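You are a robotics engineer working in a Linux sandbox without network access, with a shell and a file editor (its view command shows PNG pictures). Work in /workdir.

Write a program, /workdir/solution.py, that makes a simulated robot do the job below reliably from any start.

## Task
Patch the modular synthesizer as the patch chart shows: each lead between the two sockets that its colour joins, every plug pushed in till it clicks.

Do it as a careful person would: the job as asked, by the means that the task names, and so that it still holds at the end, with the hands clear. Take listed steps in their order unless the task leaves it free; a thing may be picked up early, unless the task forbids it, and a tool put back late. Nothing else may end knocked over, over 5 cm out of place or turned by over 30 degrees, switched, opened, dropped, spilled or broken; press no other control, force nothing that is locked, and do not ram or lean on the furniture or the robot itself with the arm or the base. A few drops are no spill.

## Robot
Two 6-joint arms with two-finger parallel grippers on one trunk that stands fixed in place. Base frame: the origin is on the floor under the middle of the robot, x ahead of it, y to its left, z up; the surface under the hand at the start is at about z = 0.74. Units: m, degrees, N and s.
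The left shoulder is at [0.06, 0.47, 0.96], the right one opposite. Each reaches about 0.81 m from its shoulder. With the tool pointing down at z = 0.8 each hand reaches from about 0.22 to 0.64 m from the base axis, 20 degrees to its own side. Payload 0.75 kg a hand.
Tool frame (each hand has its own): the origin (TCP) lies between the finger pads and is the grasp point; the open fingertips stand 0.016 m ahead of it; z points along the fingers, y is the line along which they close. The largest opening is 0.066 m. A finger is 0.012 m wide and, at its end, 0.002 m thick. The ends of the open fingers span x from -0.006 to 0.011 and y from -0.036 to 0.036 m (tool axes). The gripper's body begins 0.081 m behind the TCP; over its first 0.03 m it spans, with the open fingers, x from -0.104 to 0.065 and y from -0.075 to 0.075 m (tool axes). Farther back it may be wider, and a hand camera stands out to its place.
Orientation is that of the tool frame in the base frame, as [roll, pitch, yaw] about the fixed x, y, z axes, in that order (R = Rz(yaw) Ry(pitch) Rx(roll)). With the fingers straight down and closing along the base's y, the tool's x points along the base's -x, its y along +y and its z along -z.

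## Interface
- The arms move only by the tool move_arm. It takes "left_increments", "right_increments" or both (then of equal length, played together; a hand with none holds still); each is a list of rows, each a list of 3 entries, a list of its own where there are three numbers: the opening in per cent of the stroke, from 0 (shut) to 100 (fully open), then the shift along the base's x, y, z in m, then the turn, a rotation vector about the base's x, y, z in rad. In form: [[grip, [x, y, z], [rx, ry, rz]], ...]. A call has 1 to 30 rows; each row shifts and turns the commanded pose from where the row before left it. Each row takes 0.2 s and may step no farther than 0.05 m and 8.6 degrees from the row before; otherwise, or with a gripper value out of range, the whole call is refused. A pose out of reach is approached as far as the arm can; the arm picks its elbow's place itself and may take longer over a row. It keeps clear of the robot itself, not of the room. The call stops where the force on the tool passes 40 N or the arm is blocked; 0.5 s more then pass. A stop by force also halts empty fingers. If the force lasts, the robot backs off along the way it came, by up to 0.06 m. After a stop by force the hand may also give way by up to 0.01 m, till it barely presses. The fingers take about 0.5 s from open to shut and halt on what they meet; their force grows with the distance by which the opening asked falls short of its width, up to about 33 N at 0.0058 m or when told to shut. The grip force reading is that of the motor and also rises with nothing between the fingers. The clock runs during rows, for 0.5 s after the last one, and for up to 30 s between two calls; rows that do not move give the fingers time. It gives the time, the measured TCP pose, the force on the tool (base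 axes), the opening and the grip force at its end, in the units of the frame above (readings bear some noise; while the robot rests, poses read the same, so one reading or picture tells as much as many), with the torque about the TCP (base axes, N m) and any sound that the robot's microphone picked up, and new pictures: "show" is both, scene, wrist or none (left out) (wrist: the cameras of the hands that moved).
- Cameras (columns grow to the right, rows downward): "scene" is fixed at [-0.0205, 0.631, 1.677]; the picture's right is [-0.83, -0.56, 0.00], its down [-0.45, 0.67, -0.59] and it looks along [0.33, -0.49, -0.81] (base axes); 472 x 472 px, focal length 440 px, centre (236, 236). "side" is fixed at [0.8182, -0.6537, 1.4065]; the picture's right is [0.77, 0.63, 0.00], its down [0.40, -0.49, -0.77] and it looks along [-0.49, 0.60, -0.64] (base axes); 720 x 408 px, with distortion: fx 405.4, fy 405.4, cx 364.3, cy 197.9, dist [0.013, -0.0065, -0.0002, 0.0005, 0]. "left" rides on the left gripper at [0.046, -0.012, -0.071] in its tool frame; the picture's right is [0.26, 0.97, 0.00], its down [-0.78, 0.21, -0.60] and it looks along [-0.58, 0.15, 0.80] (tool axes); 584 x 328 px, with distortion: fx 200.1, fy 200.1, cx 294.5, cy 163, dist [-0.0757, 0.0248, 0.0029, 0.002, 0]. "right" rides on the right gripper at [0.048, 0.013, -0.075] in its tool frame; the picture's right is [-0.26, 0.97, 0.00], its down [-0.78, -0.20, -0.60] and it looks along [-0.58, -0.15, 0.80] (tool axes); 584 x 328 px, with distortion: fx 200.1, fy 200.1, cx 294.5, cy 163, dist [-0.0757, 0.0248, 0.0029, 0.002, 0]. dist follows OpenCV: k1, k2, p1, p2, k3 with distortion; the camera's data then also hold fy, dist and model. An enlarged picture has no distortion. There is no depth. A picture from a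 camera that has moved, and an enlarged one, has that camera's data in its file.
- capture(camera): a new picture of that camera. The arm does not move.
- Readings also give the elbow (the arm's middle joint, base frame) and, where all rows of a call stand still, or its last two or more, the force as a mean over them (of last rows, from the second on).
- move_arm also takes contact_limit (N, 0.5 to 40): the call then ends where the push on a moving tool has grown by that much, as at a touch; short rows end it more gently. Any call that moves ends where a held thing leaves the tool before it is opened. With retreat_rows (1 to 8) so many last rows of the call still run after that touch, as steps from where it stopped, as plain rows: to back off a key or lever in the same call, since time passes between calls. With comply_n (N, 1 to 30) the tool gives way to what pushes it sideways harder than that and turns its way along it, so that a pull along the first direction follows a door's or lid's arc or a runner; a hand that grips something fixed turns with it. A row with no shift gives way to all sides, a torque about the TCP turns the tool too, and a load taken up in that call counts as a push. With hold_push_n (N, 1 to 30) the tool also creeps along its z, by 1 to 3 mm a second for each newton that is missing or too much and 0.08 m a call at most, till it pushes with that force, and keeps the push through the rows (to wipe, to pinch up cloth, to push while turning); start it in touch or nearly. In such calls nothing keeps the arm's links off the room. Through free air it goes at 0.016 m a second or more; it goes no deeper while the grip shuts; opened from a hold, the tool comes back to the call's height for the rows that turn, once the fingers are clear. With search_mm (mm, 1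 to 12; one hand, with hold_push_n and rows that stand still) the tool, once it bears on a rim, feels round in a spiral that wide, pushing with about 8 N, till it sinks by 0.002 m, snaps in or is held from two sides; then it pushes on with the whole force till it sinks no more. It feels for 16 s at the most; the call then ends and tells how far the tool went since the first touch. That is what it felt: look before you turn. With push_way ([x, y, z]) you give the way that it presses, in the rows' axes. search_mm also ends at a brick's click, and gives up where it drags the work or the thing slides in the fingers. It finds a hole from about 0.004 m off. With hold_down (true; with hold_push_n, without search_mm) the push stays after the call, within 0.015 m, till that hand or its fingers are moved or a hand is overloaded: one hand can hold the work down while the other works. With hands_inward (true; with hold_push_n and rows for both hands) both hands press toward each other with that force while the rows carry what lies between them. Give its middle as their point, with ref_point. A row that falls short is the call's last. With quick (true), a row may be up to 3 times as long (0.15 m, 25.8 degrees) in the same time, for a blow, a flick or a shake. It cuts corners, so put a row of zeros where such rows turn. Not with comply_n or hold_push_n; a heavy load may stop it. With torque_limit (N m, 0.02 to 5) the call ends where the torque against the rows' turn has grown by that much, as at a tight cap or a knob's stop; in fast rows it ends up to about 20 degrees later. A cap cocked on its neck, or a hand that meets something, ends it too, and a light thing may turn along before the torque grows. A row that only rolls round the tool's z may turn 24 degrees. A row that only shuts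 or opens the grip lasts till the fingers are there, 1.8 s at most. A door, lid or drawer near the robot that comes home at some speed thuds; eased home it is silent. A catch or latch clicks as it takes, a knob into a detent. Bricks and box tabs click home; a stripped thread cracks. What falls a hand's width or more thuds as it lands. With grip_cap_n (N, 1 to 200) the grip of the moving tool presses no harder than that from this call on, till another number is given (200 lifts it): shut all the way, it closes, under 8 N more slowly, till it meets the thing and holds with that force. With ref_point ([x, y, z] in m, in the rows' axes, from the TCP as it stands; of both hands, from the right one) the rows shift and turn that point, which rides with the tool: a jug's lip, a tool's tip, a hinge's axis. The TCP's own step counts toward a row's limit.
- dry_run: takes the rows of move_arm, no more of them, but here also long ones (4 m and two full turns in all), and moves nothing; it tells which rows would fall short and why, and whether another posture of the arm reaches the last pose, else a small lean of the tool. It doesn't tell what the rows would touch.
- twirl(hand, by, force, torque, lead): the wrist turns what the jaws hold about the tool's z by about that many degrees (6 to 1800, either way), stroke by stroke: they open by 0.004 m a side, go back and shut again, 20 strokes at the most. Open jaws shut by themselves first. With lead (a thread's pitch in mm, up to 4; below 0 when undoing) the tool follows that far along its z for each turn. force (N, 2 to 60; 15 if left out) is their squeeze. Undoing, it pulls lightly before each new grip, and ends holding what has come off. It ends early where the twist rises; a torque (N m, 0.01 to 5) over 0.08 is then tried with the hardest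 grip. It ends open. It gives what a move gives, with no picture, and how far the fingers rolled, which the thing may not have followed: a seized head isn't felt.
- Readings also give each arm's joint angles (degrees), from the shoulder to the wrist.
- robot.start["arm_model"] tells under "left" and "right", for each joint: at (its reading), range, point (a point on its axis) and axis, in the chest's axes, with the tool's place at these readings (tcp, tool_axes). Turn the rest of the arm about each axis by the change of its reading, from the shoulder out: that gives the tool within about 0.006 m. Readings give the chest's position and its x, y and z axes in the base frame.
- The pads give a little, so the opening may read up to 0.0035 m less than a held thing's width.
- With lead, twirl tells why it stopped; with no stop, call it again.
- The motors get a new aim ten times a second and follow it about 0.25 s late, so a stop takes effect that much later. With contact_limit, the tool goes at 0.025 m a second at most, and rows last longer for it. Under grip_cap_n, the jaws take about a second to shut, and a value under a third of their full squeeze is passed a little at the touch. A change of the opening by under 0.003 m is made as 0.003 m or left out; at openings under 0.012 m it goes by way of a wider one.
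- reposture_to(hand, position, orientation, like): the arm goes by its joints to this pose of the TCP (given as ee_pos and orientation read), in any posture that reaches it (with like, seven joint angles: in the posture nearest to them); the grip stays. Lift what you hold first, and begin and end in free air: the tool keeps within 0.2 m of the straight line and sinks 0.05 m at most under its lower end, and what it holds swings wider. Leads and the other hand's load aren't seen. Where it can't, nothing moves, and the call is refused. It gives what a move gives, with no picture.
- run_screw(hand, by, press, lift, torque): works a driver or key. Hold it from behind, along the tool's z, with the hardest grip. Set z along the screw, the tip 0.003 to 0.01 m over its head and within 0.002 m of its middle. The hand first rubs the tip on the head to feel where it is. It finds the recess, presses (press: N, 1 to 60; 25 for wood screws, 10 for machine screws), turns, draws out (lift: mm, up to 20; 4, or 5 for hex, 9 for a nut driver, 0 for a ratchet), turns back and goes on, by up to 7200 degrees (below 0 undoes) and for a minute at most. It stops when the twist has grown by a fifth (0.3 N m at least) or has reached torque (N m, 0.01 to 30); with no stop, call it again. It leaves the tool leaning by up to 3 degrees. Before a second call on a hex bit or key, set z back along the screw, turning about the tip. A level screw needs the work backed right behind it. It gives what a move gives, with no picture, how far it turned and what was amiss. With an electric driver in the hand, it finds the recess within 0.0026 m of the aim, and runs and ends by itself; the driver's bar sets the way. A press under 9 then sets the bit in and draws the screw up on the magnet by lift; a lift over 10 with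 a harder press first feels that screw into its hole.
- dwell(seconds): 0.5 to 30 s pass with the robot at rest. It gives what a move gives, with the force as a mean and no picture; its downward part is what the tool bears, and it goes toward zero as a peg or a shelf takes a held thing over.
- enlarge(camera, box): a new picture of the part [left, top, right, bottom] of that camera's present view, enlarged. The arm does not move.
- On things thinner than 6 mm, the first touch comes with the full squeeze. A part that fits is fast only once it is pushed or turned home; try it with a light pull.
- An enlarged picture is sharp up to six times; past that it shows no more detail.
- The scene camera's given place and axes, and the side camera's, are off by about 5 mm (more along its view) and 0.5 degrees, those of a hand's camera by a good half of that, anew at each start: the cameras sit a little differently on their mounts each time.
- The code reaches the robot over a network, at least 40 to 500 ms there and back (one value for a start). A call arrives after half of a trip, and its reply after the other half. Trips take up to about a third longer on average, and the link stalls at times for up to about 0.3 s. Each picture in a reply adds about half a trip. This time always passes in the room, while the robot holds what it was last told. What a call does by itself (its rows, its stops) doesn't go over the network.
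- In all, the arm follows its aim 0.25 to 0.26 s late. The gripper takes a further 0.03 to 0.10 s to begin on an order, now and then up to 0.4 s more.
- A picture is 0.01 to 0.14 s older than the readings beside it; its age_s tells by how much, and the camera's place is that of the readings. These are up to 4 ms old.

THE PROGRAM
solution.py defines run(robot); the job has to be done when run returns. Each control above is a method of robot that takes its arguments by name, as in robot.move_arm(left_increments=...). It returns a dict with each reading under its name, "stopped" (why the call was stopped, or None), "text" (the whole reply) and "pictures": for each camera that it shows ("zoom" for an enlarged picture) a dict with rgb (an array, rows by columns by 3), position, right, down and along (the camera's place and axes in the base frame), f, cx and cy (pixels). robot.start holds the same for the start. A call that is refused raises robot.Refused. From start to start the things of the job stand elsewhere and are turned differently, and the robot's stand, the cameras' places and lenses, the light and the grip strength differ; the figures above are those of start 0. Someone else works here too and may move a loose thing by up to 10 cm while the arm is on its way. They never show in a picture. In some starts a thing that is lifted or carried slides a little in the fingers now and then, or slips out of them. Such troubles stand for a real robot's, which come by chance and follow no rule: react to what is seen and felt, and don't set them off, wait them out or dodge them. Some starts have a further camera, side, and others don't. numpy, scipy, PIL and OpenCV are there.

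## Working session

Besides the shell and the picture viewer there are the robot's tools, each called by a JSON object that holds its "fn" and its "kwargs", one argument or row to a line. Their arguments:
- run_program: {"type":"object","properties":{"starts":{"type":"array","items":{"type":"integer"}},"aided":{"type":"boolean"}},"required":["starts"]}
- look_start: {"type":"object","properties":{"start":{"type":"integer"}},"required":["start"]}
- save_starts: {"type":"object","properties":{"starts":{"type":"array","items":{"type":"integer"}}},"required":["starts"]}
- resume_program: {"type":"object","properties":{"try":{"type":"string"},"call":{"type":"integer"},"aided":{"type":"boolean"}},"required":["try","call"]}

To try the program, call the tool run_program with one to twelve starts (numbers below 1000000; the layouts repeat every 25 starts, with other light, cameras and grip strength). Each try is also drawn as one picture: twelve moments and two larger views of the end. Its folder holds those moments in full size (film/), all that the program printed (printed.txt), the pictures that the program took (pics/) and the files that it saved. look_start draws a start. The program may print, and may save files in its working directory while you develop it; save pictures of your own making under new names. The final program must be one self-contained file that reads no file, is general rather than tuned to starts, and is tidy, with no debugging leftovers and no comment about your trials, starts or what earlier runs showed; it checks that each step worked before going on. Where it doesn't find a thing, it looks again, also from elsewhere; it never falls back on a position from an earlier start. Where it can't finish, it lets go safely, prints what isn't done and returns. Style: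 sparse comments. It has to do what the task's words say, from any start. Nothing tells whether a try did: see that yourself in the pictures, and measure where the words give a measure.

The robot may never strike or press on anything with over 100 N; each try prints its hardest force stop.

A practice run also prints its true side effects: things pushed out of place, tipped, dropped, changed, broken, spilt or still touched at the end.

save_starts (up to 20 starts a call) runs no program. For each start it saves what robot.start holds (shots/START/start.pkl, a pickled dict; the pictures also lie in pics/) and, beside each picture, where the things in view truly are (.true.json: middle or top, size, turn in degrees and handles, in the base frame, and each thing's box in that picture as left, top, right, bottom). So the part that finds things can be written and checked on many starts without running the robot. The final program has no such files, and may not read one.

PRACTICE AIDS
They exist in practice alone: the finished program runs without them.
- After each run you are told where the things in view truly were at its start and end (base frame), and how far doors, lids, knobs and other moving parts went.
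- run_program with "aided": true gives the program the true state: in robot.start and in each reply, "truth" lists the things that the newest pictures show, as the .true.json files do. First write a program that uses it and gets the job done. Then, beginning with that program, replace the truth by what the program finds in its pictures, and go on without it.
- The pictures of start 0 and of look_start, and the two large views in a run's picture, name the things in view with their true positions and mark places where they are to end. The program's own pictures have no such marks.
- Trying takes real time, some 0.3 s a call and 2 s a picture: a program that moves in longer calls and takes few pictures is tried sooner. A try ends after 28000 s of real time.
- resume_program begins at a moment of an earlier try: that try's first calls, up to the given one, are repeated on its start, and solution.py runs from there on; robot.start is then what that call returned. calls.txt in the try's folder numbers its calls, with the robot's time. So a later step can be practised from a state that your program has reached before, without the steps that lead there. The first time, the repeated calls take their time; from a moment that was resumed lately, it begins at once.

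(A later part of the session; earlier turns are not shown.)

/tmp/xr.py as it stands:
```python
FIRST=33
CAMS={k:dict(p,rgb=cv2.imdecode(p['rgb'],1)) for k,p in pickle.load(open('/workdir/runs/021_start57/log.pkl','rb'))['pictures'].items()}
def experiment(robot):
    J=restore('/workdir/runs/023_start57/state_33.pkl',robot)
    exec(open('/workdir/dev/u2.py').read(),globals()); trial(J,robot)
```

```bash
cd /workdir; cat src/f_find.py src/g_hand.py
```

```text
# ---------------------------------------------------------------- finding loose plugs

class Finder(Rig):
    def __init__(self, robot):
        super().__init__(robot)
        self.hints = {colour: [] for colour in COLOURS}

    def case_distance(self, points):
        return box_distance((points - place(self.panel)) @ self.panel[:3, :3] * [1, 1, 0] - 0.03 * Z, CASE_LOW, CASE_HIGH)

    def support(self, view, ray):
        """Where a ray meets a barrel that lies on the synthesizer or on the table; None if it meets neither."""
        eye = place(view.pose)
        top, low = (eye + ray * (height + BARREL_RADIUS - eye[2]) / ray[2] for height in (place(self.panel)[2], self.table))
        point = top if self.case_distance(top) < 0 else low
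        clear = self.chart_distance(np.linspace(eye, point, 80)).min() > 0.002
        return point if clear and 0.12 < point[0] < 0.85 and abs(point[1]) < 0.8 else None

    def locate(self, view, colour, guess):
        """A loose plug near a guessed place, with its score: lying flat if that fits, else in any pose."""
        ray = unit(guess - place(view.pose))
        point, flat = self.support(view, ray), (None, -1)
        if point is not None:
            flat = fit_plug(view, colour, near(facing(point, X)), [0.002, 0.015, 0.015, 6.3, 0.2])
        if flat[1] > 0.8:
            return flat
        sight = facing(guess - 0.01 * ray, ray)
        plug, score = fit_plug(view, colour, lambda x: pose(apply(sight, x[..., None, :3])[..., 0, :]) @ rz(x[..., 3])
                               @ ry(np.pi / 2 + x[..., 4]), [0.015, 0.015, 0.05, 6.3, 1.6])
        return (plug, score - 0.1) if score - 0.1 > flat[1] and self.room(ends(plug)).min() > -0.006 else flat

    def raised(self, view, plug):
        """A loose plug's pose allowing for its lying on another, which its size in a close picture tells."""
        ray = unit(place(plug) - place(view.pose))
        higher, _ = fit_plug(view, self.colour, lambda x: pose(x[..., :1] * ray / ray[2]) @ near(plug)(x[..., :5] * [0, 1, 1, 1, 1]),
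                             [0.012, 0.003, 0.006, 0.1, 0.2])
        note('raised', (ends(higher) - ends(plug))[:, 2] * 1000) #dev
        return higher if (ends(higher) - ends(plug))[:, 2].mean() > 0.007 else plug

    def spot(self, arm, view):
        """The loose plugs of the lead in work that a picture shows, and places that deserve another look."""
        known = [self.seat(key) for key in self.seated if self.seated[key] == self.colour]
        known += [each.tool @ each.hold for each in self.arms if each.hold is not None]
        found, doubts = [], []
        for ray in barrels(view, self.colour, self.table + BARREL_RADIUS)[:6]:
            point = self.support(view, ray)
            if point is None or len(found + known) > 1 or any(hidden(view, point, plug, 0.004) for plug in known + found):
                continue
            plug, score = self.locate(view, self.colour, point)
            note('   spot', self.colour, place(plug) * 1000, axis(plug), score) #dev
            if 0.45 < score < 0.85:
                plug, score = self.locate(self.zoom(arm, place(plug), 0.055), self.colour, place(plug))
                note('   spot zoomed', place(plug) * 1000, axis(plug), score) #dev
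            if any(hidden(view, place(plug), each) for each in known + found):
                continue
            if score > 0.7 and view.shows(place(plug) + np.outer([-0.025, 0.025], axis(plug))).all():
                found.append(plug)
            elif score > 0.45 or not view.shows(point, 25):
                doubts.append(point)
        return found, doubts

    def remember(self, view):
        """Notes where the leads that come later seem to lie."""
        for colour in [each for each in COLOURS if not self.hints[each] and each not in (self.colour, *self.seated.values())]:
            for ray in barrels(view, colour, self.table + BARREL_RADIUS)[:3]:
                point = self.support(view, ray)
                if point is not None and self.case_distance(point) > 0 and self.locate(view, colour, point)[1] > 0.7:
                    self.hints[colour] = [point]
                    break

    def covered(self, arm, view, points):
        """Which places the hand's camera sees well: near enough, clear of the fingers and with nothing in the way."""
        sight = points - place(view.pose)
        local = sight @ arm.tool[:3, :3]
        free = self.room(points - np.array([0.02, 0.04, 0.07, 0.12])[:, None, None, None] * unit(sight)).min(0) > 0
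        return (free & (norm(sight) < 0.45) & (local[..., 0] > -0.4 * local[..., 2])
                & view.shows(points, 0.03 * view.f[0] / norm(sight)[..., None]))

    def find(self, arms, views):
        """Loose plugs of the lead in work and the picture of them; looks at the likeliest place not yet seen."""
        points = vec(*np.mgrid[0.22:0.8:0.02, -0.72:0.73:0.02], self.table + BARREL_RADIUS)
        points[self.case_distance(points) < 0, 2] += PANEL_HEIGHT
        aside = points[..., 1] - place(self.panel)[1]
        hints, tether = self.hints[self.colour], self.other_end()
        if hints or tether is not None:
            odds = sum(np.exp(-norm((points - hint)[..., :2]) / 0.07) for hint in hints) + np.full(aside.shape, 0.002)
        else:
            odds = np.exp(-((points[..., 0] - 0.55) / 0.15) ** 2 - ((abs(aside) - 0.32) / 0.2) ** 2) + 0.01
        odds *= (self.chart_distance(points) > 0.005) * (1 if tether is None else norm(points - tether) < CORD + 0.08)
        odds *= np.max([arm.sign * aside > -0.15 for arm in arms], 0)
        doubts, visited = [], []
        for turn in range(views):
            point = doubts.pop(0) if doubts else points.reshape(-1, 3)[blur(odds, 2.5).argmax()]
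            visited.append(point)
            arm = max(arms, key=lambda arm: arm.sign * (point - place(self.panel))[1])
            if len(arms) > 1:
                self.park(self.other(arm))
            arm.grip = STROKE
            odds *= np.where(norm((points - point)[..., :2]) < 0.05, 0.3, 1)
            try:
                view = self.look(arm, point, 0.27 if hints else 0.34, tilt=(8, 20, 0)[turn % 3] * DEG, aim=-15 * DEG)
            except Unreachable:
                continue
            odds *= np.where(self.covered(arm, view, points), 0.02, 1)
            self.remember(view)
            found, doubts = self.spot(arm, view)
            doubts = [each for each in doubts if norm(visited - each).min() > 0.06]
            note('find', self.colour, point, [place(each) * 1000 for each in found], len(doubts)) #dev
            if found:
                others = [hint for hint in hints if len(found) < 2 and norm(hint - place(found[0])) > 0.1]
                self.hints[self.colour] = others[-1:] + [place(plug) for plug in found]
                return found, view
        raise Failed('no loose %s plug was found' % self.colour)


# ---------------------------------------------------------------- handling plugs

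PAD = 0.0037
# Places along a plug where the fingers close on it.
PIN_GRIP, BARREL_GRIP, REAR_GRIP, BOOT_GRIP = 0.034, -0.004, -0.009, -0.0255
# Ways to pick a plug up: the place along it and the fingers' opening.
BY_PIN, BY_BARREL, BY_BOOT = ([(PIN_GRIP, 0.022), (PIN_GRIP, 0.014)], [(REAR_GRIP, 0.027), (REAR_GRIP, 0.022)],
                              [(BOOT_GRIP, 0.027), (BOOT_GRIP, 0.02)])
# Ever wider searches for a held plug: their spread, their handicap, and the score that ends the searching.
SLIPS = [(np.full(5, 1.5), 0, np.inf), (np.full(5, 3.0), 0.1, 1.45), ([2.5, 2, 2.5, 2, 4.3], 0.15, np.inf)]
SURE_IN_HAND, WORST_PICK = 0.9, 6.5


def grasp(angle, along, depth):
    """A plug's pose in the tool's frame: its angle to the fingers, where on it they close, and where in them it lies."""
    return pose(vec(PAD, 0, depth)) @ ry(angle) @ pose(vec(0, 0, -along))


def grip_place(hold):
    return dot([PAD, 0, 0.008] - place(hold), axis(hold))


def grip_angle(hold):
    return np.arctan2(hold[0, 2], hold[2, 2])


def squared(hold):
    """A hold as the shut fingers make it: midway between them and parallel to them."""
    return pose(place(hold) * [1, 0, 1]) @ ry(grip_angle(hold))


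def by_pin(hold):
    return grip_place(hold) > BARREL_END


def from_behind(hold):
    return 8 * DEG < grip_angle(hold) < 52 * DEG and grip_place(hold) < 0.008 and norm(np.cross(
        [PAD, 0, 0.006] - place(hold), axis(hold))) < 0.007


def fits(opening, hold):
    """Whether the fingers' opening is that of this grip."""
    if grip_place(hold) < -BARREL_END:
        return 0.0045 < opening < 0.009
    return 0.0035 < opening < 0.0065 if by_pin(hold) else 0.0115 < opening < 0.0155


def nearest_roll(plug, hold, tool):
    """The pose nearest to the tool's that holds the plug so."""
    tools = plug @ rz(np.linspace(-np.pi, np.pi, 1441)) @ inv(hold)
    return tools[norm(between(tool, tools)[:, 3:]).argmin()]


def posed(x):
    """A plug's pose from its place, heading and slope."""
    return pose(x[..., :3]) @ rz(x[..., 3]) @ ry(np.pi / 2 + x[..., 4])


def dangling(tool, hold):
    """Soft cost of a hand's attitude: from behind, the cable has to hang away from the camera."""
    if from_behind(hold):
        return 5 * axis(tool, 1)[..., 2] ** 2 + 3 * over(-axis(tool, 0)[..., 2])
    return 2 * over(axis(tool)[..., 2] + 0.3)


class Handler(Finder):
    def ready_place(self, arm):
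        """Where this arm passes a plug on: high enough for the cable to hang clear of the sockets."""
        return apply(self.panel, [[-0.1, 0.1 * arm.sign, 0.21]])[0]

    def stretch(self, arm, plugs):
        """How far poses of an arm's plug would overdraw its lead."""
        tether = self.other_end(arm)
        return 0 if tether is None else over(norm(boot(plugs) - tether) - LEASH)

    def clutter(self, view, plug):
        """Places around a plug where a cable or another plug lies."""
        points = place(plug) + vec(*np.mgrid[-0.06:0.06:0.0014, -0.06:0.06:0.0014], -0.004).reshape(-1, 3)
        points = points[rod_distance(points, *ends(plug)) < 0.022]
        points = points[sample(coloured(view), view.project(points)) > 0.5]
        return points[~hidden(view, points, plug, 0.002)]

    def plan_pick(self, arm, plug, grips, clutter=np.zeros((0, 3))):
        against = self.standing(self.other(arm))

        def tools(x):
            return plug @ rz(x[..., 0]) @ inv(grasp(x[..., 1], x[..., 3], x[..., 2]))

        def cost(x, along, opening):
            tool = tools(x)
            q, before = arm.solve(tool), arm.solve(tool @ pose(-0.045 * Z))
            gap = self.clearance(self.body(arm, q, opening), against)
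            local = abs(apply(inv(tool), clutter) - [PAD, 0, 0])
            caught = ((local[..., 0] < 0.008) & (local[..., 1] < opening / 2 + 0.004)).sum(-1)
            return (arm.awkward(q) + 30 * arm.strain(before) + 2000 * over(-gap) + 8 * axis(tool, 1)[..., 2] ** 2
                    + 0.5 * (x[..., 1] + 80 * DEG) ** 2 + 300 * over(x[..., 2] - 0.012) + 30 * abs(x[..., 2] - 0.004)
                    + 0.1 * ((x[..., 3] - along) / 0.004) ** 4 + np.minimum(0.06 * caught, 1.5 + 0.01 * caught))

        options = []
        for (along, opening), penalty in zip(grips, (0, 0.3, 1.5, 1.8)):
            if not options or min(options)[0] > penalty + 0.3:
                best, value = minimise(lambda x: cost(x, along, opening), [0, -75 * DEG, 0.009, along],
                                       [np.pi, 50 * DEG, 0.005, 0.004], size=200, first=1000)
                options.append((value + penalty, opening, best))
        value, opening, best = min(options)
        note('   pick plan', arm.side, best[:2] / DEG, best[2:] * 1000, opening, value, len(clutter), arm.solve(tools(best)) / DEG) #dev
        return value, tools(best), opening

    def pick(self, arm, plug, grips):
        value, tool, opening = self.plan_pick(arm, plug, grips)
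        for _ in range(3):
            if value > WORST_PICK:
                raise Failed('the %s plug cannot be reached' % self.colour)
            arm.grip = 0.045
            self.travel(arm, arm.solve(tool @ pose(-0.045 * Z)))
            view = self.zoom(arm, ends(plug), 0.025)
            plug, score = self.locate(view, self.colour, place(plug))
            if score < 0.7:
                raise Failed('the %s plug is not where it was' % self.colour)
            plug = self.raised(view, plug)
            value, tool, opening = self.plan_pick(arm, plug, grips, self.clutter(view, plug))
            note('close', place(plug) * 1000, self.table * 1000, axis(plug), score, 'plan', value, opening * 1000) #dev
            miss = between(arm.tool, tool @ pose(-0.045 * Z))
            if value < WORST_PICK and norm(miss[:3]) < 0.035 and norm(miss[3:]) < 25 * DEG:
                break
        else:
            raise Failed('no steady view of the %s plug' % self.colour)
        arm.grip = opening
        self.glide(arm, tool @ pose(-0.016 * Z))
        self.settle(arm, tool @ pose(-0.014 * Z), 0.0035)
        self.glide(arm, tool @ pose(0.001 * Z), 0.04)
        self.take(arm, plug)
        self.hints[self.colour] = [hint for hint in self.hints[self.colour] if norm(hint - place(plug)) > 0.02] or [place(plug)]
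        self.glide(arm, pose(0.05 * Z) @ arm.tool)

    def take(self, arm, plug):
        hold = inv(arm.tool) @ plug
        self.set_grip(arm, 0)
        note('gripped', arm.side, arm.opening * 1000, place(hold) * 1000) #dev
        if not fits(arm.opening, hold):
            self.let_go(arm)
            raise Failed('the %s hand missed the plug' % arm.side)
        arm.hold = squared(hold)

    def let_go(self, arm):
        arm.hold = None
        self.set_grip(arm, 0.026)
        self.glide(arm, arm.tool @ pose(-0.05 * Z))

    def inspect(self, arm, also=np.zeros((0, 3))):
        """Measures where the plug lies in the fingers."""
        arm.unsure = True
        if not fits(arm.opening, arm.hold):
            raise Failed('the %s hand has lost its grip on the plug' % arm.side)
        model = slipped(arm.tool @ squared(arm.hold), grip_place(arm.hold))
        points = np.vstack([ends(arm.tool @ arm.hold), apply(arm.tool, [[-0.02, 0, 0.01], [0.02, 0, 0.01]]), also])
        for margin in (0.018, 0.04):
            view, best = self.zoom(arm, points, margin), -np.inf
            for spread, handicap, enough in SLIPS:
                plug, score = fit_plug(view, self.colour, model, spread, True)
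                if score - handicap > best:
                    best, hold = score - handicap, inv(arm.tool) @ plug
                if best > enough:
                    break
            note('in hand', arm.side, place(hold) * 1000, float(grip_angle(hold) / DEG), 'along', grip_place(hold) * 1000, 'score', best, arm.opening * 1000) #dev
            if best > SURE_IN_HAND and fits(arm.opening, hold):
                arm.hold, arm.unsure = hold, False
                return view
        raise Failed('the plug was not seen in the %s hand' % arm.side)

    def plan_carry(self, arm, home, slope=0.0, more=lambda plugs, body: 0):
        """Joint angles that bring the held plug's boot near a place; more adds to the cost of a pose."""
        against = self.standing(self.other(arm))

        def joints(x):
            return arm.solve(posed(x) @ rz(x[..., 5]) @ inv(arm.hold))

        def cost(x):
            q = joints(x)
            body = self.body(arm, q, hold=arm.hold)
            return (arm.awkward(q) + 200 * over(0.04 - self.clearance(body, against)) + 40 * over(0.02 - self.headroom(body))
                    + dangling(arm.forward(q), arm.hold) + 0.2 * x[..., 3] ** 2 + (x[..., 4] - slope) ** 2
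                    + 60 * norm((boot(posed(x)) - home) * [1, 1, 2]) ** 2 + 60 * self.stretch(arm, posed(x)) + more(posed(x), body))

        best, value = minimise(cost, np.r_[home, 0, slope, 0], [0.08, 0.1, 0.06, 1.5, 0.6, np.pi], size=150, first=800)
        note('carry', arm.side, home * 1000, (boot(posed(best)) - home) * 1000, best[3:] / DEG, value, joints(best) / DEG) #dev
        return joints(best)

    def clear_place(self, arm, view):
        """Bare table beside the synthesizer, within a lead's reach of where its plugs are passed on."""
        points = vec(*np.mgrid[0.33:0.6:0.003, -0.7:0.7:0.003], self.table + 0.004)
        others = np.max([colour_map(view, colour) for colour in COLOURS if colour != self.colour], 0)
        litter = blur(sample(others, view.project(points)) + 0.02 * ~view.shows(points), 9)
        way = (points - self.ready_place(arm))[..., :2]
        cost = (30 * litter + 100 * (norm(way) - 0.3) ** 2 + 30 * (points[..., 0] - 0.43) ** 2 + 10 * (arm.sign * way[..., 1] < 0)
                + 40 * over(0.12 - np.minimum(self.case_distance(points), self.chart_distance(points))))
        note('clear place', points.reshape(-1, 3)[cost.argmin()] * 1000, cost.min(), litter.ravel()[cost.argmin()] * 30) #dev
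        return points.reshape(-1, 3)[cost.argmin()]

    def hoist(self, arm, view):
        """Lifts the whole lead off the table, out from under other things, and lowers its loose plug onto a clear place."""
        length, plug = CORD + TIP - BOOT_END, arm.tool @ arm.hold
        middle = boot(plug) - 0.12 * axis(plug)
        self.travel(arm, self.plan_carry(arm, np.r_[max(middle[0], 0.38), middle[1], self.table + length + 0.04], -70 * DEG), 0.09)
        snap(self, place(arm.tool) - 0.3 * Z, 0.45) #dev
        self.hints[self.colour] = [self.clear_place(arm, view)]
        self.inspect(arm)
        self.travel(arm, self.plan_carry(arm, self.hints[self.colour][0] + (length - 0.01) * Z, -60 * DEG))

    def put_down(self, arm):
        """Lays the plug on the table, where a hand can get at its pin."""
        home = np.array([0.44, place(self.panel)[1] + 0.32 * arm.sign, self.table + BARREL_RADIUS])
        tether, against = self.other_end(arm), self.standing(self.other(arm))
        if tether is None and self.hints[self.colour]:
            tether = self.hints[self.colour][-1]
        others = [hint for colour in COLOURS if colour not in (self.colour, *self.seated.values()) for hint in self.hints[colour]]

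        def tools(x):
            return posed(x) @ rz(x[..., 5]) @ inv(arm.hold)

        def cost(x):
            q, plug = arm.solve(tools(x)), ends(posed(x))
            gap = self.clearance(self.body(arm, q, 0.026, arm.hold), against)
            out = arm.awkward(q) + 2000 * over(0.002 - gap) + 100 * (x[..., 2] - self.table) + 10 * norm(x[..., :3] - home) ** 2
            out += 60 * (over([0.025, 0.08] - self.case_distance(plug)) + over([0.28, 0.33] - plug[..., 0])).max(-1)
            out += sum(20 * over(0.08 - norm(plug - hint).min(-1)) for hint in others)
            out += 0.15 * x[..., 3] ** 2 + 2 * axis(tools(x), 1)[..., 2] ** 2
            return out if tether is None else out + 100 * over(norm(plug[..., 0, :] - tether) - LEASH)

        best, value = minimise(cost, np.r_[home + [0, -0.25 * arm.sign, 0.02], 0, 0.4, 0], [0.15, 0.42, 0.025, 2, 0.7, np.pi],
                               rounds=20, first=3000)
        note('put down', arm.side, best[:3] * 1000, best[3:] / DEG, value) #dev
        self.travel(arm, arm.solve(pose(0.1 * Z) @ tools(best)))
        self.glide(arm, tools(best), 0.06)
        self.hints[self.colour].append(best[:3])
        self.let_go(arm)

    def plan_handover(self, giver, hold):
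        taker, home = self.other(giver), self.ready_place(giver)

        def joints(x):
            tools = (giver, posed(x) @ rz(x[..., 5]) @ inv(giver.hold)), (taker, posed(x) @ rz(x[..., 6]) @ inv(hold))
            return [arm.solve(tool @ pose(-back * Z)) for arm, tool in tools for back in (0, 0.045)]

        def cost(x):
            give, after, take, before = joints(x)
            a, b = self.body(giver, give, 0.022), self.body(taker, take, 0.032)
            eye = place(taker.forward(before) @ taker.mount)
            sight = np.linspace(eye, x[..., :3], 6, axis=-2)[..., :5, :], np.full(5, 0.008)
            out = giver.awkward(give) + taker.awkward(take) + 30 * taker.strain(before) + 10 * giver.strain(after)
            out += 200 * (over(0.03 - self.clearance(a)) + over(0.03 - self.clearance(b)) + over(0.012 - apart(a, b)))
            out += 40 * (over(0.028 - np.minimum(apart(bulk(a), b), apart(a, bulk(b)))) + over(-apart(sight, a)))
            out += 40 * (over(0.02 - np.minimum(self.headroom(a), self.headroom(b))) + self.stretch(giver, posed(x)))
            out += dangling(giver.forward(give), giver.hold) + dangling(taker.forward(take), hold)
            out += 0.3 * x[..., 3] ** 2 + 2 * (x[..., 4] - 0.35) ** 2 + 30 * norm((x[..., :3] - home) * [1, 1, 2]) ** 2
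            # So that the turn toward the socket leaves the cable on the giver's side.
            return out + from_behind(hold) * over(-taker.sign * take[..., 5])

        best, value = minimise(cost, np.r_[home, 0, 0.35, 0, np.pi],
                               [0.06, 0.08, 0.04, 1, 0.4, np.pi, 0.5 if from_behind(hold) else np.pi], rounds=18, size=150, first=1000)
        note('handover plan', (best[:3] - home) * 1000, best[3:] / DEG, value, joints(best)[0] / DEG, joints(best)[2] / DEG) #dev
        return value, joints(best)

    def hand_over(self, giver, hold):
        taker = self.other(giver)
        value, (give, _, take, before) = self.plan_handover(giver, hold)
        if value > 2.5:
            giver.unsure = True
            raise Failed('the plug cannot be passed on as the %s hand holds it' % giver.side)
        if apart(self.body(giver, give, hold=giver.hold), self.standing(taker)) < 0.03:
            self.park(taker)
        planned = giver.hold
        self.travel(giver, give)
        self.inspect(giver)
        if norm(ends(giver.hold) - ends(planned)).max() > 0.012:
            return
        taker.grip = 0.04
        self.travel(taker, before)
        plug = giver.tool @ giver.hold
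        seen, score = fit_plug(self.zoom(taker, ends(plug), 0.02), self.colour, near(plug), [0.005, 0.005, 0.005, 0.08, 0.08], True)
        note('taker sees', between(plug, seen)[:3] * 1000, between(plug, seen)[3:] / DEG, score) #dev
        if score > SURE_IN_HAND:
            plug = seen
        else:
            self.inspect(giver)
            plug = giver.tool @ giver.hold
        tool = nearest_roll(plug, hold, taker.forward(take))
        taker.grip = 0.03
        self.glide(taker, tool @ pose(-0.025 * Z))
        self.glide(taker, tool, 0.05)
        self.settle(taker, tool, 0.0025)
        snap(self, place(plug) - 0.1 * Z, 0.35) #dev
        self.take(taker, plug)
        self.let_go(giver)
        self.inspect(taker)
```

```bash
cd /workdir; cat src/d_plug.py; sed -n 1,45p src/c_panel.py; cat dev/x15.py dev/u2.py dev/x14.py
```

```text
# ---------------------------------------------------------------- plugs
# A plug's pose has its origin in the middle of the barrel and z toward the tip of the pin.

BARREL_RADIUS, BARREL_END, PIN_RADIUS, TIP, BOOT_END = 0.00725, 0.018, 0.003175, 0.048, -0.0285
PIN_LENGTH = TIP - BARREL_END
# A lead's length between its plugs, and how far apart they may be held.
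CORD, LEASH = 0.45, 0.34
PLUG_BALLS = np.array([[0, 0, z, BARREL_RADIUS if z < BARREL_END else PIN_RADIUS]
                       for z in (-0.022, -0.011, 0, 0.011, 0.024, 0.034, 0.045)])
RUN_WEIGHTS = np.array([1, 1, 0.5, 0.4, 0.7, 0.7, 0.5, 0.5, 0.6])
WOOD = 0.42 + 0.67j
# Each colour's chroma, where it begins on the way there from the table's, and its least brightness unless fingers shade it.
COLOURS = {'red': (2.05 + 0.4j, 0.55, 35), 'orange': (1.55 + 1.4j, 0.5, 80), 'yellow': (0.55 + 1.95j, 0.45, 85),
           'green': (-1 + 1.1j, 0.42, 25), 'blue': (-0.75 - 0.95j, 0.68, 25)}


def boot(plug):
    return place(plug) + BOOT_END * axis(plug)


def ends(plug):
    return apply(plug, np.outer([BOOT_END, TIP], Z))


def hidden(view, points, plug, margin=0.0012):
    """Which points lie behind the plug, as the camera sees them."""
    along = np.arange(-0.027, TIP - 0.002, 0.002)
    rod = apply(plug, np.outer(along, Z)) - place(view.pose)
    gaps = norm(np.cross(unit(points - place(view.pose))[..., None, :], rod))
    return (gaps < np.where(along < BARREL_END - 0.001, BARREL_RADIUS, PIN_RADIUS) + margin).any(-1)


def colour_cast(rgb):
    rgb = blur(rgb, 1)
    off = chroma(rgb[rgb.max(2) > 130]) - WOOD
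    off = off[abs(off) < 0.4]
    return complex(np.median(off.real), np.median(off.imag)) if len(off) > 2000 else 0


def colour_map(view, colour, shaded=False):
    middle, begin, least = COLOURS[colour]
    rgb = blur(view.rgb, 0.7)
    way = (chroma(rgb) - view.cast - WOOD) / (middle - WOOD)
    aside = abs(way.imag) * abs(middle - WOOD) / (0.42 + 2.5 / (rgb.min(2) + 4))
    return (np.clip(0.5 + (way.real - begin) / 0.22, 0, 1) * np.clip(2.5 - 2 * aside, 0, 1)
            * np.clip(2 * rgb.max(2) / (12 if shaded else least) - 1.5, 0, 1)).astype(np.float32)


def coloured(view):
    return np.max([colour_map(view, colour) for colour in COLOURS], 0)


def outline(plugs, view, count, girth=1.0, pin_girth=None):
    """Pixels along the barrel's outline in four runs, then, with pin_girth, five runs for pin and boot; and their normals."""
    middle, along = place(plugs)[..., None, :], axis(plugs)[..., None, :]
    sight = place(view.pose) - middle
    height = dot(sight, along)
    toward = sight - height[..., None] * along
    distance, toward, share = norm(toward), unit(toward), (np.arange(count) + 0.5) / count
    side = np.cross(along, toward)

    def run(z, radius, angle):
        z, radius, angle = (part[..., None] for part in np.broadcast_arrays(z, radius, angle, share)[:3])
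        return middle + z * along + radius * (np.cos(angle) * toward + np.sin(angle) * side)

    def graze(radius):
        return np.arccos(np.minimum(radius / distance, 1))

    def flanks(back, front, thin, thick):
        return [run(back + t * (front - back), thin + t * (thick - thin), sign * graze(thick))
                for t, sign in ((share, 1), (1 - share, -1))]

    def rim(z, radius, seen, t):
        return run(z, radius, np.where(seen, graze(radius) + t * 2 * (np.pi - graze(radius)), graze(radius) * (1 - 2 * t)))

    radius = 0.0071 * girth
    runs = flanks(-0.017, 0.0175, radius, radius) + [rim(BARREL_END, radius, height > BARREL_END, share),
                                                     rim(-0.0181, 0.93 * radius, height < -BARREL_END, 1 - share)]
    if pin_girth:
        radius, ball = 0.0031 * pin_girth, middle + (TIP - PIN_RADIUS) * along
        ahead = unit(np.cross(side, unit(place(view.pose) - ball)))
        turn = (share[:, None] - 0.5) * 2.4
        runs += flanks(0.026, 0.044, radius, radius) + flanks(-0.027, -0.021, 0.003, 0.0039)
        runs += [ball - 0.003 * (np.cos(turn) * ahead + np.sin(turn) * side)]
    pixels = view.project(np.stack(runs, -3))
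    return pixels, unit(np.gradient(pixels, axis=-2))[..., ::-1] * [-1, 1]


def near(base, pivot=0.0):
    """Poses near base, from three shifts and two turns about a point on the plug's axis."""
    return lambda x: base @ pose(x[..., :3] + pivot * Z) @ rx(x[..., 3]) @ ry(x[..., 4]) @ pose(-pivot * Z)


def slipped(base, pivot):
    """Poses of a plug between the fingers; values of 3 stand for a large slip, values of 1 for the usual play."""
    return lambda x: near(base, pivot)(np.sinh(x[..., :5]) * [0.0009, 0.00018, 0.0016, 0.005, 0.09])


class PlugPicture:
    """Judges how well poses of a plug of one colour agree with a picture."""

    def __init__(self, view, colour, about, shaded):
        self.view, self.shaded = view, shaded
        self.radius = view.f[0] * BARREL_RADIUS / max((inv(view.pose) @ np.r_[about, 1])[2], 0.03)
        self.colour = colour_map(view, colour, shaded)
        self.soft = blur(self.colour, max(0.2 * self.radius, 0.5))
        self.light = blur(view.rgb.max(2), max(0.08 * self.radius, 0.5))
        self.smooth = 16 * np.sqrt(blur(view.rgb, 0.8) + 6)

    def agreement(self, plugs):
        pixels, normals = outline(plugs, self.view, 6)
        reach = max(0.3 * self.radius, 1.2) * normals
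        contrast = (sample(self.soft, pixels - reach) - sample(self.soft, pixels + reach)).mean(-1) @ [0.3, 0.3, 0.2, 0.2]
        spots = self.view.project(apply(plugs, np.outer([-0.011, 0, 0.011, -0.032, -0.036, 0.032, 0.036, -0.025, 0.025], Z)))
        colour, light = sample(self.colour, spots), np.log(sample(self.light, spots) + 20)
        tail = colour[..., 3:5].mean(-1) - colour[..., 5:7].mean(-1) + np.clip(light[..., 8] - light[..., 7], -1, 1)
        return contrast + 0.2 * colour[..., :3].mean(-1) + 0.1 * tail

    def crispness(self, plugs):
        """The share of the outline that lies on edges, of whatever colour."""
        pixels, normals = outline(plugs, self.view, 5, 1, 1)
        step = max(0.14 * self.radius, 1.2)
        samples = [sample(self.smooth, pixels + k * step * normals) for k in (-2.5, -1, 1, 2.5)]
        inner, edge, outer = norm(np.diff(samples, axis=0))
        return (over(edge - np.maximum(inner, outer) / 2) / (edge + 12)).mean(-1) @ RUN_WEIGHTS / RUN_WEIGHTS.sum()

    def score(self, plugs):
        if not self.shaded:
            return self.agreement(plugs)
        # Seen end on, any bright patch would fit.
        end_on = over(abs(dot(unit(place(plugs) - place(self.view.pose)), axis(plugs))) - 0.9)
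        return self.agreement(plugs) + 2 * (self.crispness(plugs) - 0.25) - 5 * end_on

    def contour(self, plug, girths=(0, 0)):
        return map(np.nan_to_num, outline(plug, self.view, 12, 1 + girths[0], 1 + girths[1]))

    def edges(self, plug, girths, width):
        """The edges nearest to the outline, with their normals and weights."""
        pixels, normals = self.contour(plug, girths)
        across = np.linspace(-1, 1, 41) * max(width * self.radius, 2.5)
        line = pixels[..., None, :] + across[:, None] * normals[..., None, :]
        slope = norm(np.gradient(sample(self.smooth, line), across, axis=2))
        peak = (slope * np.exp(-1.5 * (across / across[-1]) ** 2)).argmax(2)[..., None]
        top = np.take_along_axis(slope, peak, 2)
        share = over(slope - 0.5 * top) * (abs(across - across[peak]) < 2.5) + 1e-9
        colour = sample(self.colour, line)
        weight = np.clip(top[..., 0] / 5 - 0.4, 0, 1) * ((line > 2) & (line < self.view.size - 3)).all((2, 3))
        weight[:4] *= np.clip(2 * (colour[:4, :, :8].mean(2) - colour[:4, :, -4:].mean(2)), 0.4 * self.shaded, 1)
        weight[4:] *= 1 - colour[4:].max(2)
        return pixels + normals * (share @ across / share.sum(2))[..., None], normals, weight * RUN_WEIGHTS[:, None]


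def fit_plug(view, colour, model, spread, shaded=False):
    """The best of the model's poses for five values within about spread, and a score that is 1 or more if sure."""
    picture, spread = PlugPicture(view, colour, place(model(np.zeros(5))), shaded), np.array(spread, float)
    values = minimise(lambda x: 0.1 * ((x / spread) ** 2).sum(-1) - picture.score(model(x)), np.zeros(5), spread, rounds=16)[0]
    # The barrel is faceted, so its width as seen is an unknown as well.
    values, doubt = np.r_[values, 0, 0], np.r_[spread / 2, 0.03, 0.03]
    for width in (0.5, 0.35, 0.2, 0.15)[shaded:]:
        found, normals, weight = picture.edges(model(values), values[5:], width)

        def misfit(x):
            gaps = dot(next(picture.contour(model(x), x[5:])) - found, normals) / (0.3 + 0.06 * width * picture.radius)
            return np.r_[x / doubt, (0.5 * weight * np.sign(gaps) * np.sqrt(np.log1p(gaps ** 2))).ravel()]

        values = least_squares(misfit, values, x_scale=np.minimum(doubt, 0.05), max_nfev=12).x
    return model(values), float(picture.score(model(values)))


def cable_on(view, ring, plug):
    """The way across a cable that lies on a ring, and its distance from the ring's middle; None if there is none."""
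    steps = vec(*np.mgrid[-0.016:0.0161:0.0008, -0.016:0.0161:0.0008], 0).reshape(-1, 3)
    steps = steps[(norm(steps) < 0.016) & ~hidden(view, place(ring) + steps, plug, 0.0018)]
    band = abs(norm(steps) - 0.0062) < 0.0016
    if band.sum() < 40:
        return None
    rgb = sample(blur(view.rgb, 0.8), view.project(place(ring) + steps))
    tint = chroma(rgb)
    white = tint[band][np.argsort(-rgb[band].min(1))[:20]].mean()
    odd = tint[band & (abs(tint - white) > 0.55)]
    if len(odd) < 4:
        return None
    cable = steps[abs(tint - odd[abs(odd[:, None] - odd).sum(1).argmin()]) < 0.5]
    across = np.r_[np.linalg.eigh(np.cov(cable[:, :2].T, bias=True))[1][:, 0], 0]
    offset = cable.mean(0) @ across
    return (across, offset) if offset > 0 else (-across, -offset)


def barrels(view, colour, height):
    """Rays to the patches of a colour that are too thick to be cable, the thickest first."""
    thick = ndimage.distance_transform_edt(cv2.morphologyEx(
        (colour_map(view, colour) > 0.35).astype(np.uint8), cv2.MORPH_CLOSE, np.ones((3, 3))))
    thick = blur(thick, 1.5)
    peaks = np.argwhere((thick == ndimage.maximum_filter(thick, 7)) & (thick > 1.2))
    if not len(peaks):
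        return []
    rays = view.rays(peaks[:, ::-1])
    reach = (height - place(view.pose)[2]) / np.minimum(rays[:, 2], -0.05)
    ratio = thick[tuple(peaks.T)] * reach * (rays @ axis(view.pose)) / view.f[0] / BARREL_RADIUS
    return [rays[i] for i in np.argsort(-ratio) if 0.5 < ratio[i] < 2.5]


# ---------------------------------------------------------------- the panel

SOCKETS = {(column, row): np.array([0.023 - 0.046 * row, 0.132 - 0.066 * column, 0])
           for column in range(5) for row in range(3) if (column, row) not in ((0, 2), (3, 2))}
RINGS = np.array(list(SOCKETS.values()))
KNOBS = np.array([[0.064, 0.132 - 0.066 * column, 0] for column in range(5)])
CASE_LOW, CASE_HIGH = np.array([-0.11, -0.178, -0.07]), np.array([0.11, 0.178, 0.001])
FEET = np.array([[x, y, -0.061] for x in (-0.085, 0.085) for y in (-0.155, 0.155)])
PANEL_HEIGHT, RING_RADIUS = 0.061, 0.0086


def ring_map(image, step):
    """How much each place of a rectified picture looks like a socket's white ring."""
    reach = int(0.0125 / step)
    radius = np.hypot(*np.mgrid[-reach:reach + 1, -reach:reach + 1]) * step
    ring = np.clip((0.0083 - radius) / step + 0.5, 0, 1) * np.clip((radius - 0.0035) / step + 0.5, 0, 1)
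    disc = (radius < 0.0118).astype(np.float32)
    ring = blur(ring, 0.0008 / step)
    ring = (ring - (ring * disc).sum() / disc.sum()) * disc
    white = image.min(2).astype(np.float32)
    spread = cv2.filter2D(white * white, -1, disc) - cv2.filter2D(white, -1, disc) ** 2 / disc.sum()
    return cv2.filter2D(white, -1, ring / np.sqrt((ring * ring).sum())) / np.sqrt(over(spread) + 64 * disc.sum())


def find_rings(view, plane, half, step=0.001, least=0.6):
    image, grid = view.rectify(plane, half, step)
    score = ring_map(image, step)
    peaks = (score == ndimage.maximum_filter(score, int(0.009 / step))) & (score > least)
    found = []
    for i, j in np.argwhere(peaks[1:-1, 1:-1]) + 1:
        fine = [(a - c) / min(a - 2 * b + c, -1e-6) / 2 for a, b, c in (score[i - 1:i + 2, j], score[i, j - 1:j + 2])]
        found.append(grid[i, j] + step * np.r_[fine, 0])
    return np.reshape(found, (-1, 3))


def centre_ring(view, ring, plug):
    """Moves a ring's pose onto its outline in the picture; also gives the share of the outline that was seen."""
    white, radius = blur(view.rgb.min(2), 0.7), RING_RADIUS
    turn = np.linspace(0, 2 * np.pi, 60, endpoint=False)
    way = vec(np.cos(turn), np.sin(turn), 0)
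    for reach in (0.004, 0.002, 0.001):
        across = np.linspace(-reach, reach, 33)
        points = apply(ring, way[:, None] * (radius + across)[:, None])
def tug(J,arm,tool,way,force,sway=2):
    joints = arm.solve(tool)
    friction = 0.8 * PLAY * np.sign(arm.solve(pose(0.004*way) @ tool) - joints) * [0, 1, 1, 0, 0, 0]
    turn, radius = np.arange(8) * np.pi / 4, sway * np.array([0.4, 0.8, 1, 1, 0.8, 0.5, 0.2, 0])
    commands = joints - arm.offset - sag(joints) + friction + arm.yielding(joints, np.c_[force*way+vec(radius * np.cos(turn), radius * np.sin(turn), 0), np.zeros((8,3))])
    commands += np.outer(over(1 - np.arange(1, 9) / 5), arm.command - commands[-1])
    return J.drive(arm, commands)

def plan_pull(self, arm, foot):
    """Joint angles along a straight way up from a foot"""
    against = self.standing(self.other(arm))
    def joints(x):
        plug = pose(foot + [[0,0,0.27],[0,0,0.41],[0,0,0.55]]) @ (rz(x[...,0]) @ ry(x[...,1]) @ rz(x[...,2]))[...,None,:,:] @ pose(-BOOT_END*Z)
        return arm.solve(plug @ inv(arm.hold))
    def cost(x):
        q=joints(x); body=self.body(arm,q[...,0,:],hold=arm.hold)
        return arm.awkward(q).sum(-1)+200*over(0.04-self.clearance(body,against))+3*x[...,1]**2
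    best,value=minimise(cost,[0,0,0],[np.pi,0.4,np.pi],size=150,first=800)
    note('pull plan',best/DEG,value,joints(best)/DEG)
    return joints(best)

def experiment(robot):
    start=int(os.getcwd().split('start')[-1]); lay=start%25; var=start//25
    J=Job(robot); J.calibrate(); J.patch=J.read_chart()
    J.colour={4:'orange',6:'blue',7:'red'}[lay]
    plugs,view=J.find(J.arms,14)
    arm=J.left if lay==4 else J.right
    plugs.sort(key=lambda p:-arm.sign*place(p)@axis(J.panel,1))
    plug=plugs[-(var%2)]; note('VAR',var,len(plugs))
    J.park(J.other(arm))
    feet=apply(J.panel,FEET); gaps=rod_distance(feet,boot(plug),boot(plug)-0.22*axis(plug)); note('feet',gaps*1000)
    foot=apply(J.panel,FEET*[1,1.15,1])[gaps.argmin()]
    J.pick(arm,plug,BY_BOOT)
    checkpoint(J)
    def truth():
        r=robot.capture(camera='scene')
        return [np.round(np.array(t['centre'])*1000).astype(int).tolist() for t in r['truth'] if 'amplifier' in t['name'] or J.colour+' synthesizer plug' in t['name'] or t['name']=='modular synthesizer']
    try:
        path=plan_pull(J,arm,foot)
        J.travel(arm,path[0],0.09); note('LOW',place(arm.tool)*1000,arm.wrench[:3],truth())
        base=arm.forward(path[0])
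        if var//2!=1:
            full=np.vstack([np.linspace(path[0],path[1],8)[:-1],np.linspace(path[1],path[2],8)])
            cmds=arm.commands(full,0.015 if var<2 else 0.03)
            for part in np.array_split(cmds,10):
                J.drive(arm,part); note('PULL',place(arm.tool)[2]*1000,arm.wrench[:3],arm.opening*1000,truth())
        else:
            force=12
            for _ in range(45):
                z=place(arm.tool)[2]
                tug(J,arm,pose((z+0.004-place(base)[2])*Z)@base,Z,force)
                gain=place(arm.tool)[2]-z
                note('PULL',force,place(arm.tool)[2]*1000,arm.wrench[:3],arm.opening*1000,truth() if force>20 else '')
                force=np.clip(force+(4 if gain<0.003 else -4 if gain>0.025 else 0),12,34)
                if place(arm.tool-base)[2]>0.27: break
        note('END',truth()); snap(J,foot+0.1*Z,0.4)
    except Failed as e:
        note('TROUBLE',e); snap(J,foot,0.25)
def trial(J,robot):
    arm=J.right; foot=apply(J.panel,[[0.075,-0.18,-0.06]])[0]
    def truth():
        out={}
        for cam in ('scene','side'):
            if cam in _CAMS:
                for t in robot.capture(camera=cam)['truth']:
                    p=np.round(np.array(t.get('centre',[0,0,0]))*1000).astype(int).tolist()
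                    if 'amplifier' in t['name'] or t['name']=='modular synthesizer' or 'red synthesizer plug' in t['name'] and p[2]<800: out[t['name'][:12]]=p
        return list(out.values())
    def plan(way,dist):
        def joints(x):
            return arm.solve(pose(foot+dist*way)@rz(x[...,0])@ry(x[...,1])@rz(x[...,2])@pose(-BOOT_END*Z)@inv(arm.hold))
        def cost(x):
            q=joints(x); plug=rz(x[...,0])@ry(x[...,1])
            return arm.awkward(q)+3*norm(axis(plug)-way)**2+0.1*abs(q-arm.joints).sum(-1)
        return joints(minimise(cost,[0,0,0],[np.pi,0.6,np.pi],size=150,first=800)[0])
    toward=unit((arm.shoulder-foot)*[1,1,0])
    for tilt in (0,20):
        way=Z*np.cos(tilt*DEG)+toward*np.sin(tilt*DEG)
        try:
            J.travel(arm,plan(way,0.25),0.04); J.follow(arm,np.linspace(arm.joints,plan(way,0.34),6)[1:],0.02)
            note('TAUT',tilt,arm.joints/DEG,place(arm.tool)*1000,arm.wrench[:3],truth())
            for force in (20,25,30,30,30):
                r=robot.move_arm(right_increments=[[0,[0,0,0],[0,0,0]]]*15,hold_push_n=force,push_way=way.tolist(),hold_down=True)
                arm.read(r); note('PUSH',force,place(arm.tool)*1000,arm.wrench[:3],r['stopped'],truth())
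                if r['stopped']: break
        except Failed as e: note('TROUBLE',e)
        robot.move_arm(right_increments=[[0,[0,0,-0.02],[0,0,0]]]*3); arm.read(robot.last); arm.adrift=True
def experiment(robot):
    real_run(robot); print('time',robot.time); note('DONE')
    p=robot.capture(camera='side' if 'side' in _CAMS else 'scene')
```

```bash
cd /workdir/dev; cat g.sh pv.py pics.py resume.py | head -80; ls ../runs | tail -30 | tr '\n' ' '
```

```text
#!/bin/bash
# g.sh RUN from to pattern : only the notes that match
awk -v a=${2:-0} -v b=${3:-99999} '{n=substr($1,2)+0; if (n>=a && n<=b) print}' /workdir/runs/$1/notes.txt | grep -E "$4" | sed 's/  */ /g; s/\[ /[/g' | cut -c1-${W:-170}
"""pv.py RUN:call:key ... pictures near a socket with the axis marked at 0,15,30,45,60 mm"""
from lib import *
ims=[];lab=[]
for a in sys.argv[1:]:
    run,rng,key=a.split(':'); lo,hi=map(int,rng.split('-')); key=(int(key[0]),int(key[1])); J=state(run,hi)
    for i,s,v,z in views(run,J):
        if lo<=i<=hi and s in('left','right'):
            p=apply(J.panel,SOCKETS[key]+np.outer([0,.015,.03,.045,.06],Z)); u=v.project(p)
            if np.isnan(u).any() or not v.shows(p[0],-30): continue
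            r=v.f[0]*0.075/norm(p[2]-place(v.pose)); c=u[1]; k=210/r
            M=np.array([[k,0,210-k*c[0]],[0,k,170-k*c[1]]]); im=cv2.warpAffine(v.rgb[...,::-1].copy(),M,(420,340),flags=cv2.INTER_CUBIC)
            for q in u: cv2.circle(im,tuple((M@np.r_[q,1]).round().astype(int).tolist()),3,(255,0,255),-1)
            ims.append(im); lab.append(f'{run[-3:]} {i}')
montage(ims,4,'/workdir/view/m1.png',1.0,lab); print(lab)
"""python3 dev/pics.py run first last [cols scale] : montage of the pictures of those calls"""
import sys; sys.path.insert(0,'/workdir/dev')
from fake import *; from montage import montage
st,L=load(sys.argv[1]); sel=[]
for part in sys.argv[2].split(','):
    a,_,b=part.partition('-'); sel+=range(int(a),int(b or a)+1)
ims=[];lab=[]
for i in sel:
    if i>len(L): break
    n,k,r=L[i-1]
    for c,p in unpack(r)['pictures'].items():
        im=p['rgb'][...,::-1].copy()
        if im.shape[0]>330: im=cv2.resize(im,None,fx=328/im.shape[0],fy=328/im.shape[0],interpolation=cv2.INTER_AREA)
        ims.append(im[:,:584]); lab.append(f"{i} {k.get('camera',c)}")
montage(ims,int(sys.argv[3]) if len(sys.argv)>3 else 3,'/workdir/view/m1.png',float(sys.argv[4]) if len(sys.argv)>4 else 0.8,lab)
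"""python3 dev/resume.py RUN N [extra code]: build a solution that goes on from a checkpoint"""
import sys,os,glob,pickle
run,n=sys.argv[1],int(sys.argv[2]); body=sys.argv[3] if len(sys.argv)>3 else 'J.work()'
assert os.path.exists(f'/workdir/runs/{run}/state_{n}.pkl')
root=sorted(d for d in glob.glob('/workdir/runs/*_'+run.split('_')[1]) if os.path.exists(d+'/log.pkl') and not pickle.load(open(d+'/log.pkl','rb')).get('first') and len(pickle.load(open(d+'/log.pkl','rb'))['pictures'])>2)[0]
open('/tmp/xr.py','w').write(f"""FIRST={n}
CAMS={{k:dict(p,rgb=cv2.imdecode(p['rgb'],1)) for k,p in pickle.load(open('{root}/log.pkl','rb'))['pictures'].items()}}
def experiment(robot):
    J=restore('/workdir/runs/{run}/state_{n}.pkl',robot)
    {body}
""")
os.system('python3 /workdir/dev/build.py /tmp/xr.py')
020_start121 020_start122 020_start124 021_start106 021_start107 021_start31 021_start32 021_start4 021_start56 021_start57 021_start6 021_start7 021_start79 021_start81 021_start82 022_start31 022_start32 022_start6 022_start7 023_start106 023_start107 023_start31 023_start32 023_start56 023_start57 023_start6 023_start7 023_start81 023_start82 024_start57 
```

```bash
cd /workdir/dev; W=150 ./g.sh 020_start103 0 2000 'TROUBLE|sweep|stalled|rebound|stands' | head -50
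```

```text
[77 195s] rebound 0.10 17
[107 257s] rebound 0.00 20
[163 374s] rebound 0.00 17
[193 440s] rebound 0.10 23
[246 554s] rebound 0.22 20
[269 603s] sweep [-1. 0.07 0. ] 8.59 17.00
[289 648s] rebound 0.21 25
[299 667s] stands (0, 1) [0.75 0. -2.51] 1.56
[310 694s] rebound 0.73 32
[320 714s] stands (0, 1) [0.8 0.12 -2.39] 1.76
[324 722s] TROUBLE the plug did not click
[336 745s] sweep [-0.09 -1. 0. ] 6.63 17.00
[342 754s] sweep [-0.1 -1. 0. ] 7.02 25.00
[349 765s] sweep [-0.1 -1. 0. ] 7.02 35.00
[365 799s] rebound 0.09 20
[410 894s] sweep [0.24 -0.97 0. ] 9.02 17.00
[425 925s] rebound 0.10 20
[455 993s] rebound 0.09 17
[509 1107s] rebound -0.01 20
[539 1175s] rebound 0.00 17
[546 1191s] stands (2, 0) [-0.5 0.51 1.21] 1.51
[547 1191s] stands (1, 2) [-1.01 0.58 1.72] 1.53
[548 1191s] stands (1, 0) [-1.59 1.05 0.73] 1.00
[549 1191s] stands (0, 0) [-1.17 1.61 0.35] 1.81
[550 1191s] stands (0, 1) [-1.13 1.34 0.22] 1.19
[551 1191s] stands (2, 2) [-0.5 0.27 1.13] 1.56
[553 1196s] stands (1, 0) [-0.98 0.54 -1.18] 1.53
[554 1196s] stands (0, 1) [-0.6 -0.05 -29.48] -0.04
[557 1205s] stands (3, 0) [0.6 0.47 -0.59] 1.76
[558 1205s] stands (4, 0) [0.05 0.13 -0.19] 0.95
[559 1205s] stands (3, 1) [0.53 0.67 -1.44] 1.70
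[560 1205s] stands (4, 1) [0.31 0.71 -0.87] 1.74
[562 1209s] stands (4, 0) [-0.06 -0.22 0.79] 1.22
```

```bash
cd /workdir/dev; export OMP_NUM_THREADS=1; python3 pv.py 020_start103:263-280:01 020_start103:330-356:01 020_start105:268-285:01 020_start104:455-468:31 020_start112:328-346:22; W=130 ./g.sh 020_start103 262 330 'press|down|ring |TROUBLE|miss' | grep -v '^.*miss' | head -40
```

```text
['103 264', '103 265', '103 267', '103 269', '103 276', '103 330', '103 331', '103 332', '103 334', '103 336', '103 342', '103 349', '103 356', '105 274', '105 276', '105 277', '105 279', '105 281', '104 462', '104 463', '104 465', '112 328', '112 335', '112 342']
[269 603s] ring [-0.81 -0.23 0. ] 0.78631717 tip [1.21 1.17 16.9 ]
[276 614s] ring [-1.06 -0.16 0. ] 0.8821853 tip [0.96 1.31 18.35]
[279 619s] down [1.19 0.15 30.9 ] [1. 1.4 3.1]
[280 622s] press 2.50 [0.05 0.27 25.18] [0. 0.5 2.2] 5
[281 625s] press 2.50 [0.08 0.02 18.68] [-2.7 -2.7 2.4] 5
[282 628s] press 7 [0.03 -0.16 12.06] [-0.3 -0.6 4.8] 5
[283 631s] press 12 [0.22 0.2 9.46] [-1. -1.7 13.9] 5
[284 634s] press 17 [0.22 -0.42 3.83] [1.5 2.1 16.5] 5
[285 637s] press 20 [0.67 0.01 1.23] [-2.7 -1.9 23.3] 5
[286 640s] press 23 [0.53 0.64 0.54] [2.2 2.3 28.1] 5
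[287 643s] press 25 [0.43 -0.18 -0.39] [0.5 1. 28.6] 5
[288 646s] press 25 [0.27 -0.2 -0.89] [-2. -2.8 30.1] 5
[303 675s] press 6 [0.76 1.3 6.41] [1.6 1.7 11.9] 5
[304 678s] press 14 [0.78 0.58 6.19] [-3.3 -5.5 17.1] 5
[305 681s] press 20 [0.69 0.58 5.79] [-0.1 0.2 24.8] 5
[306 684s] press 25 [1.07 0.49 5.29] [0.5 1. 30.1] 5
[307 687s] press 29 [0.08 0.28 4.68] [-3.1 -3.4 33.4] 5
[308 690s] press 32 [-0.06 0.5 3.68] [-1.3 -0.5 35.5] 5
[309 693s] press 32 [-0.14 0.28 3.66] [-4.4 -6.2 33.5] 5
[324 722s] TROUBLE the plug did not click
```

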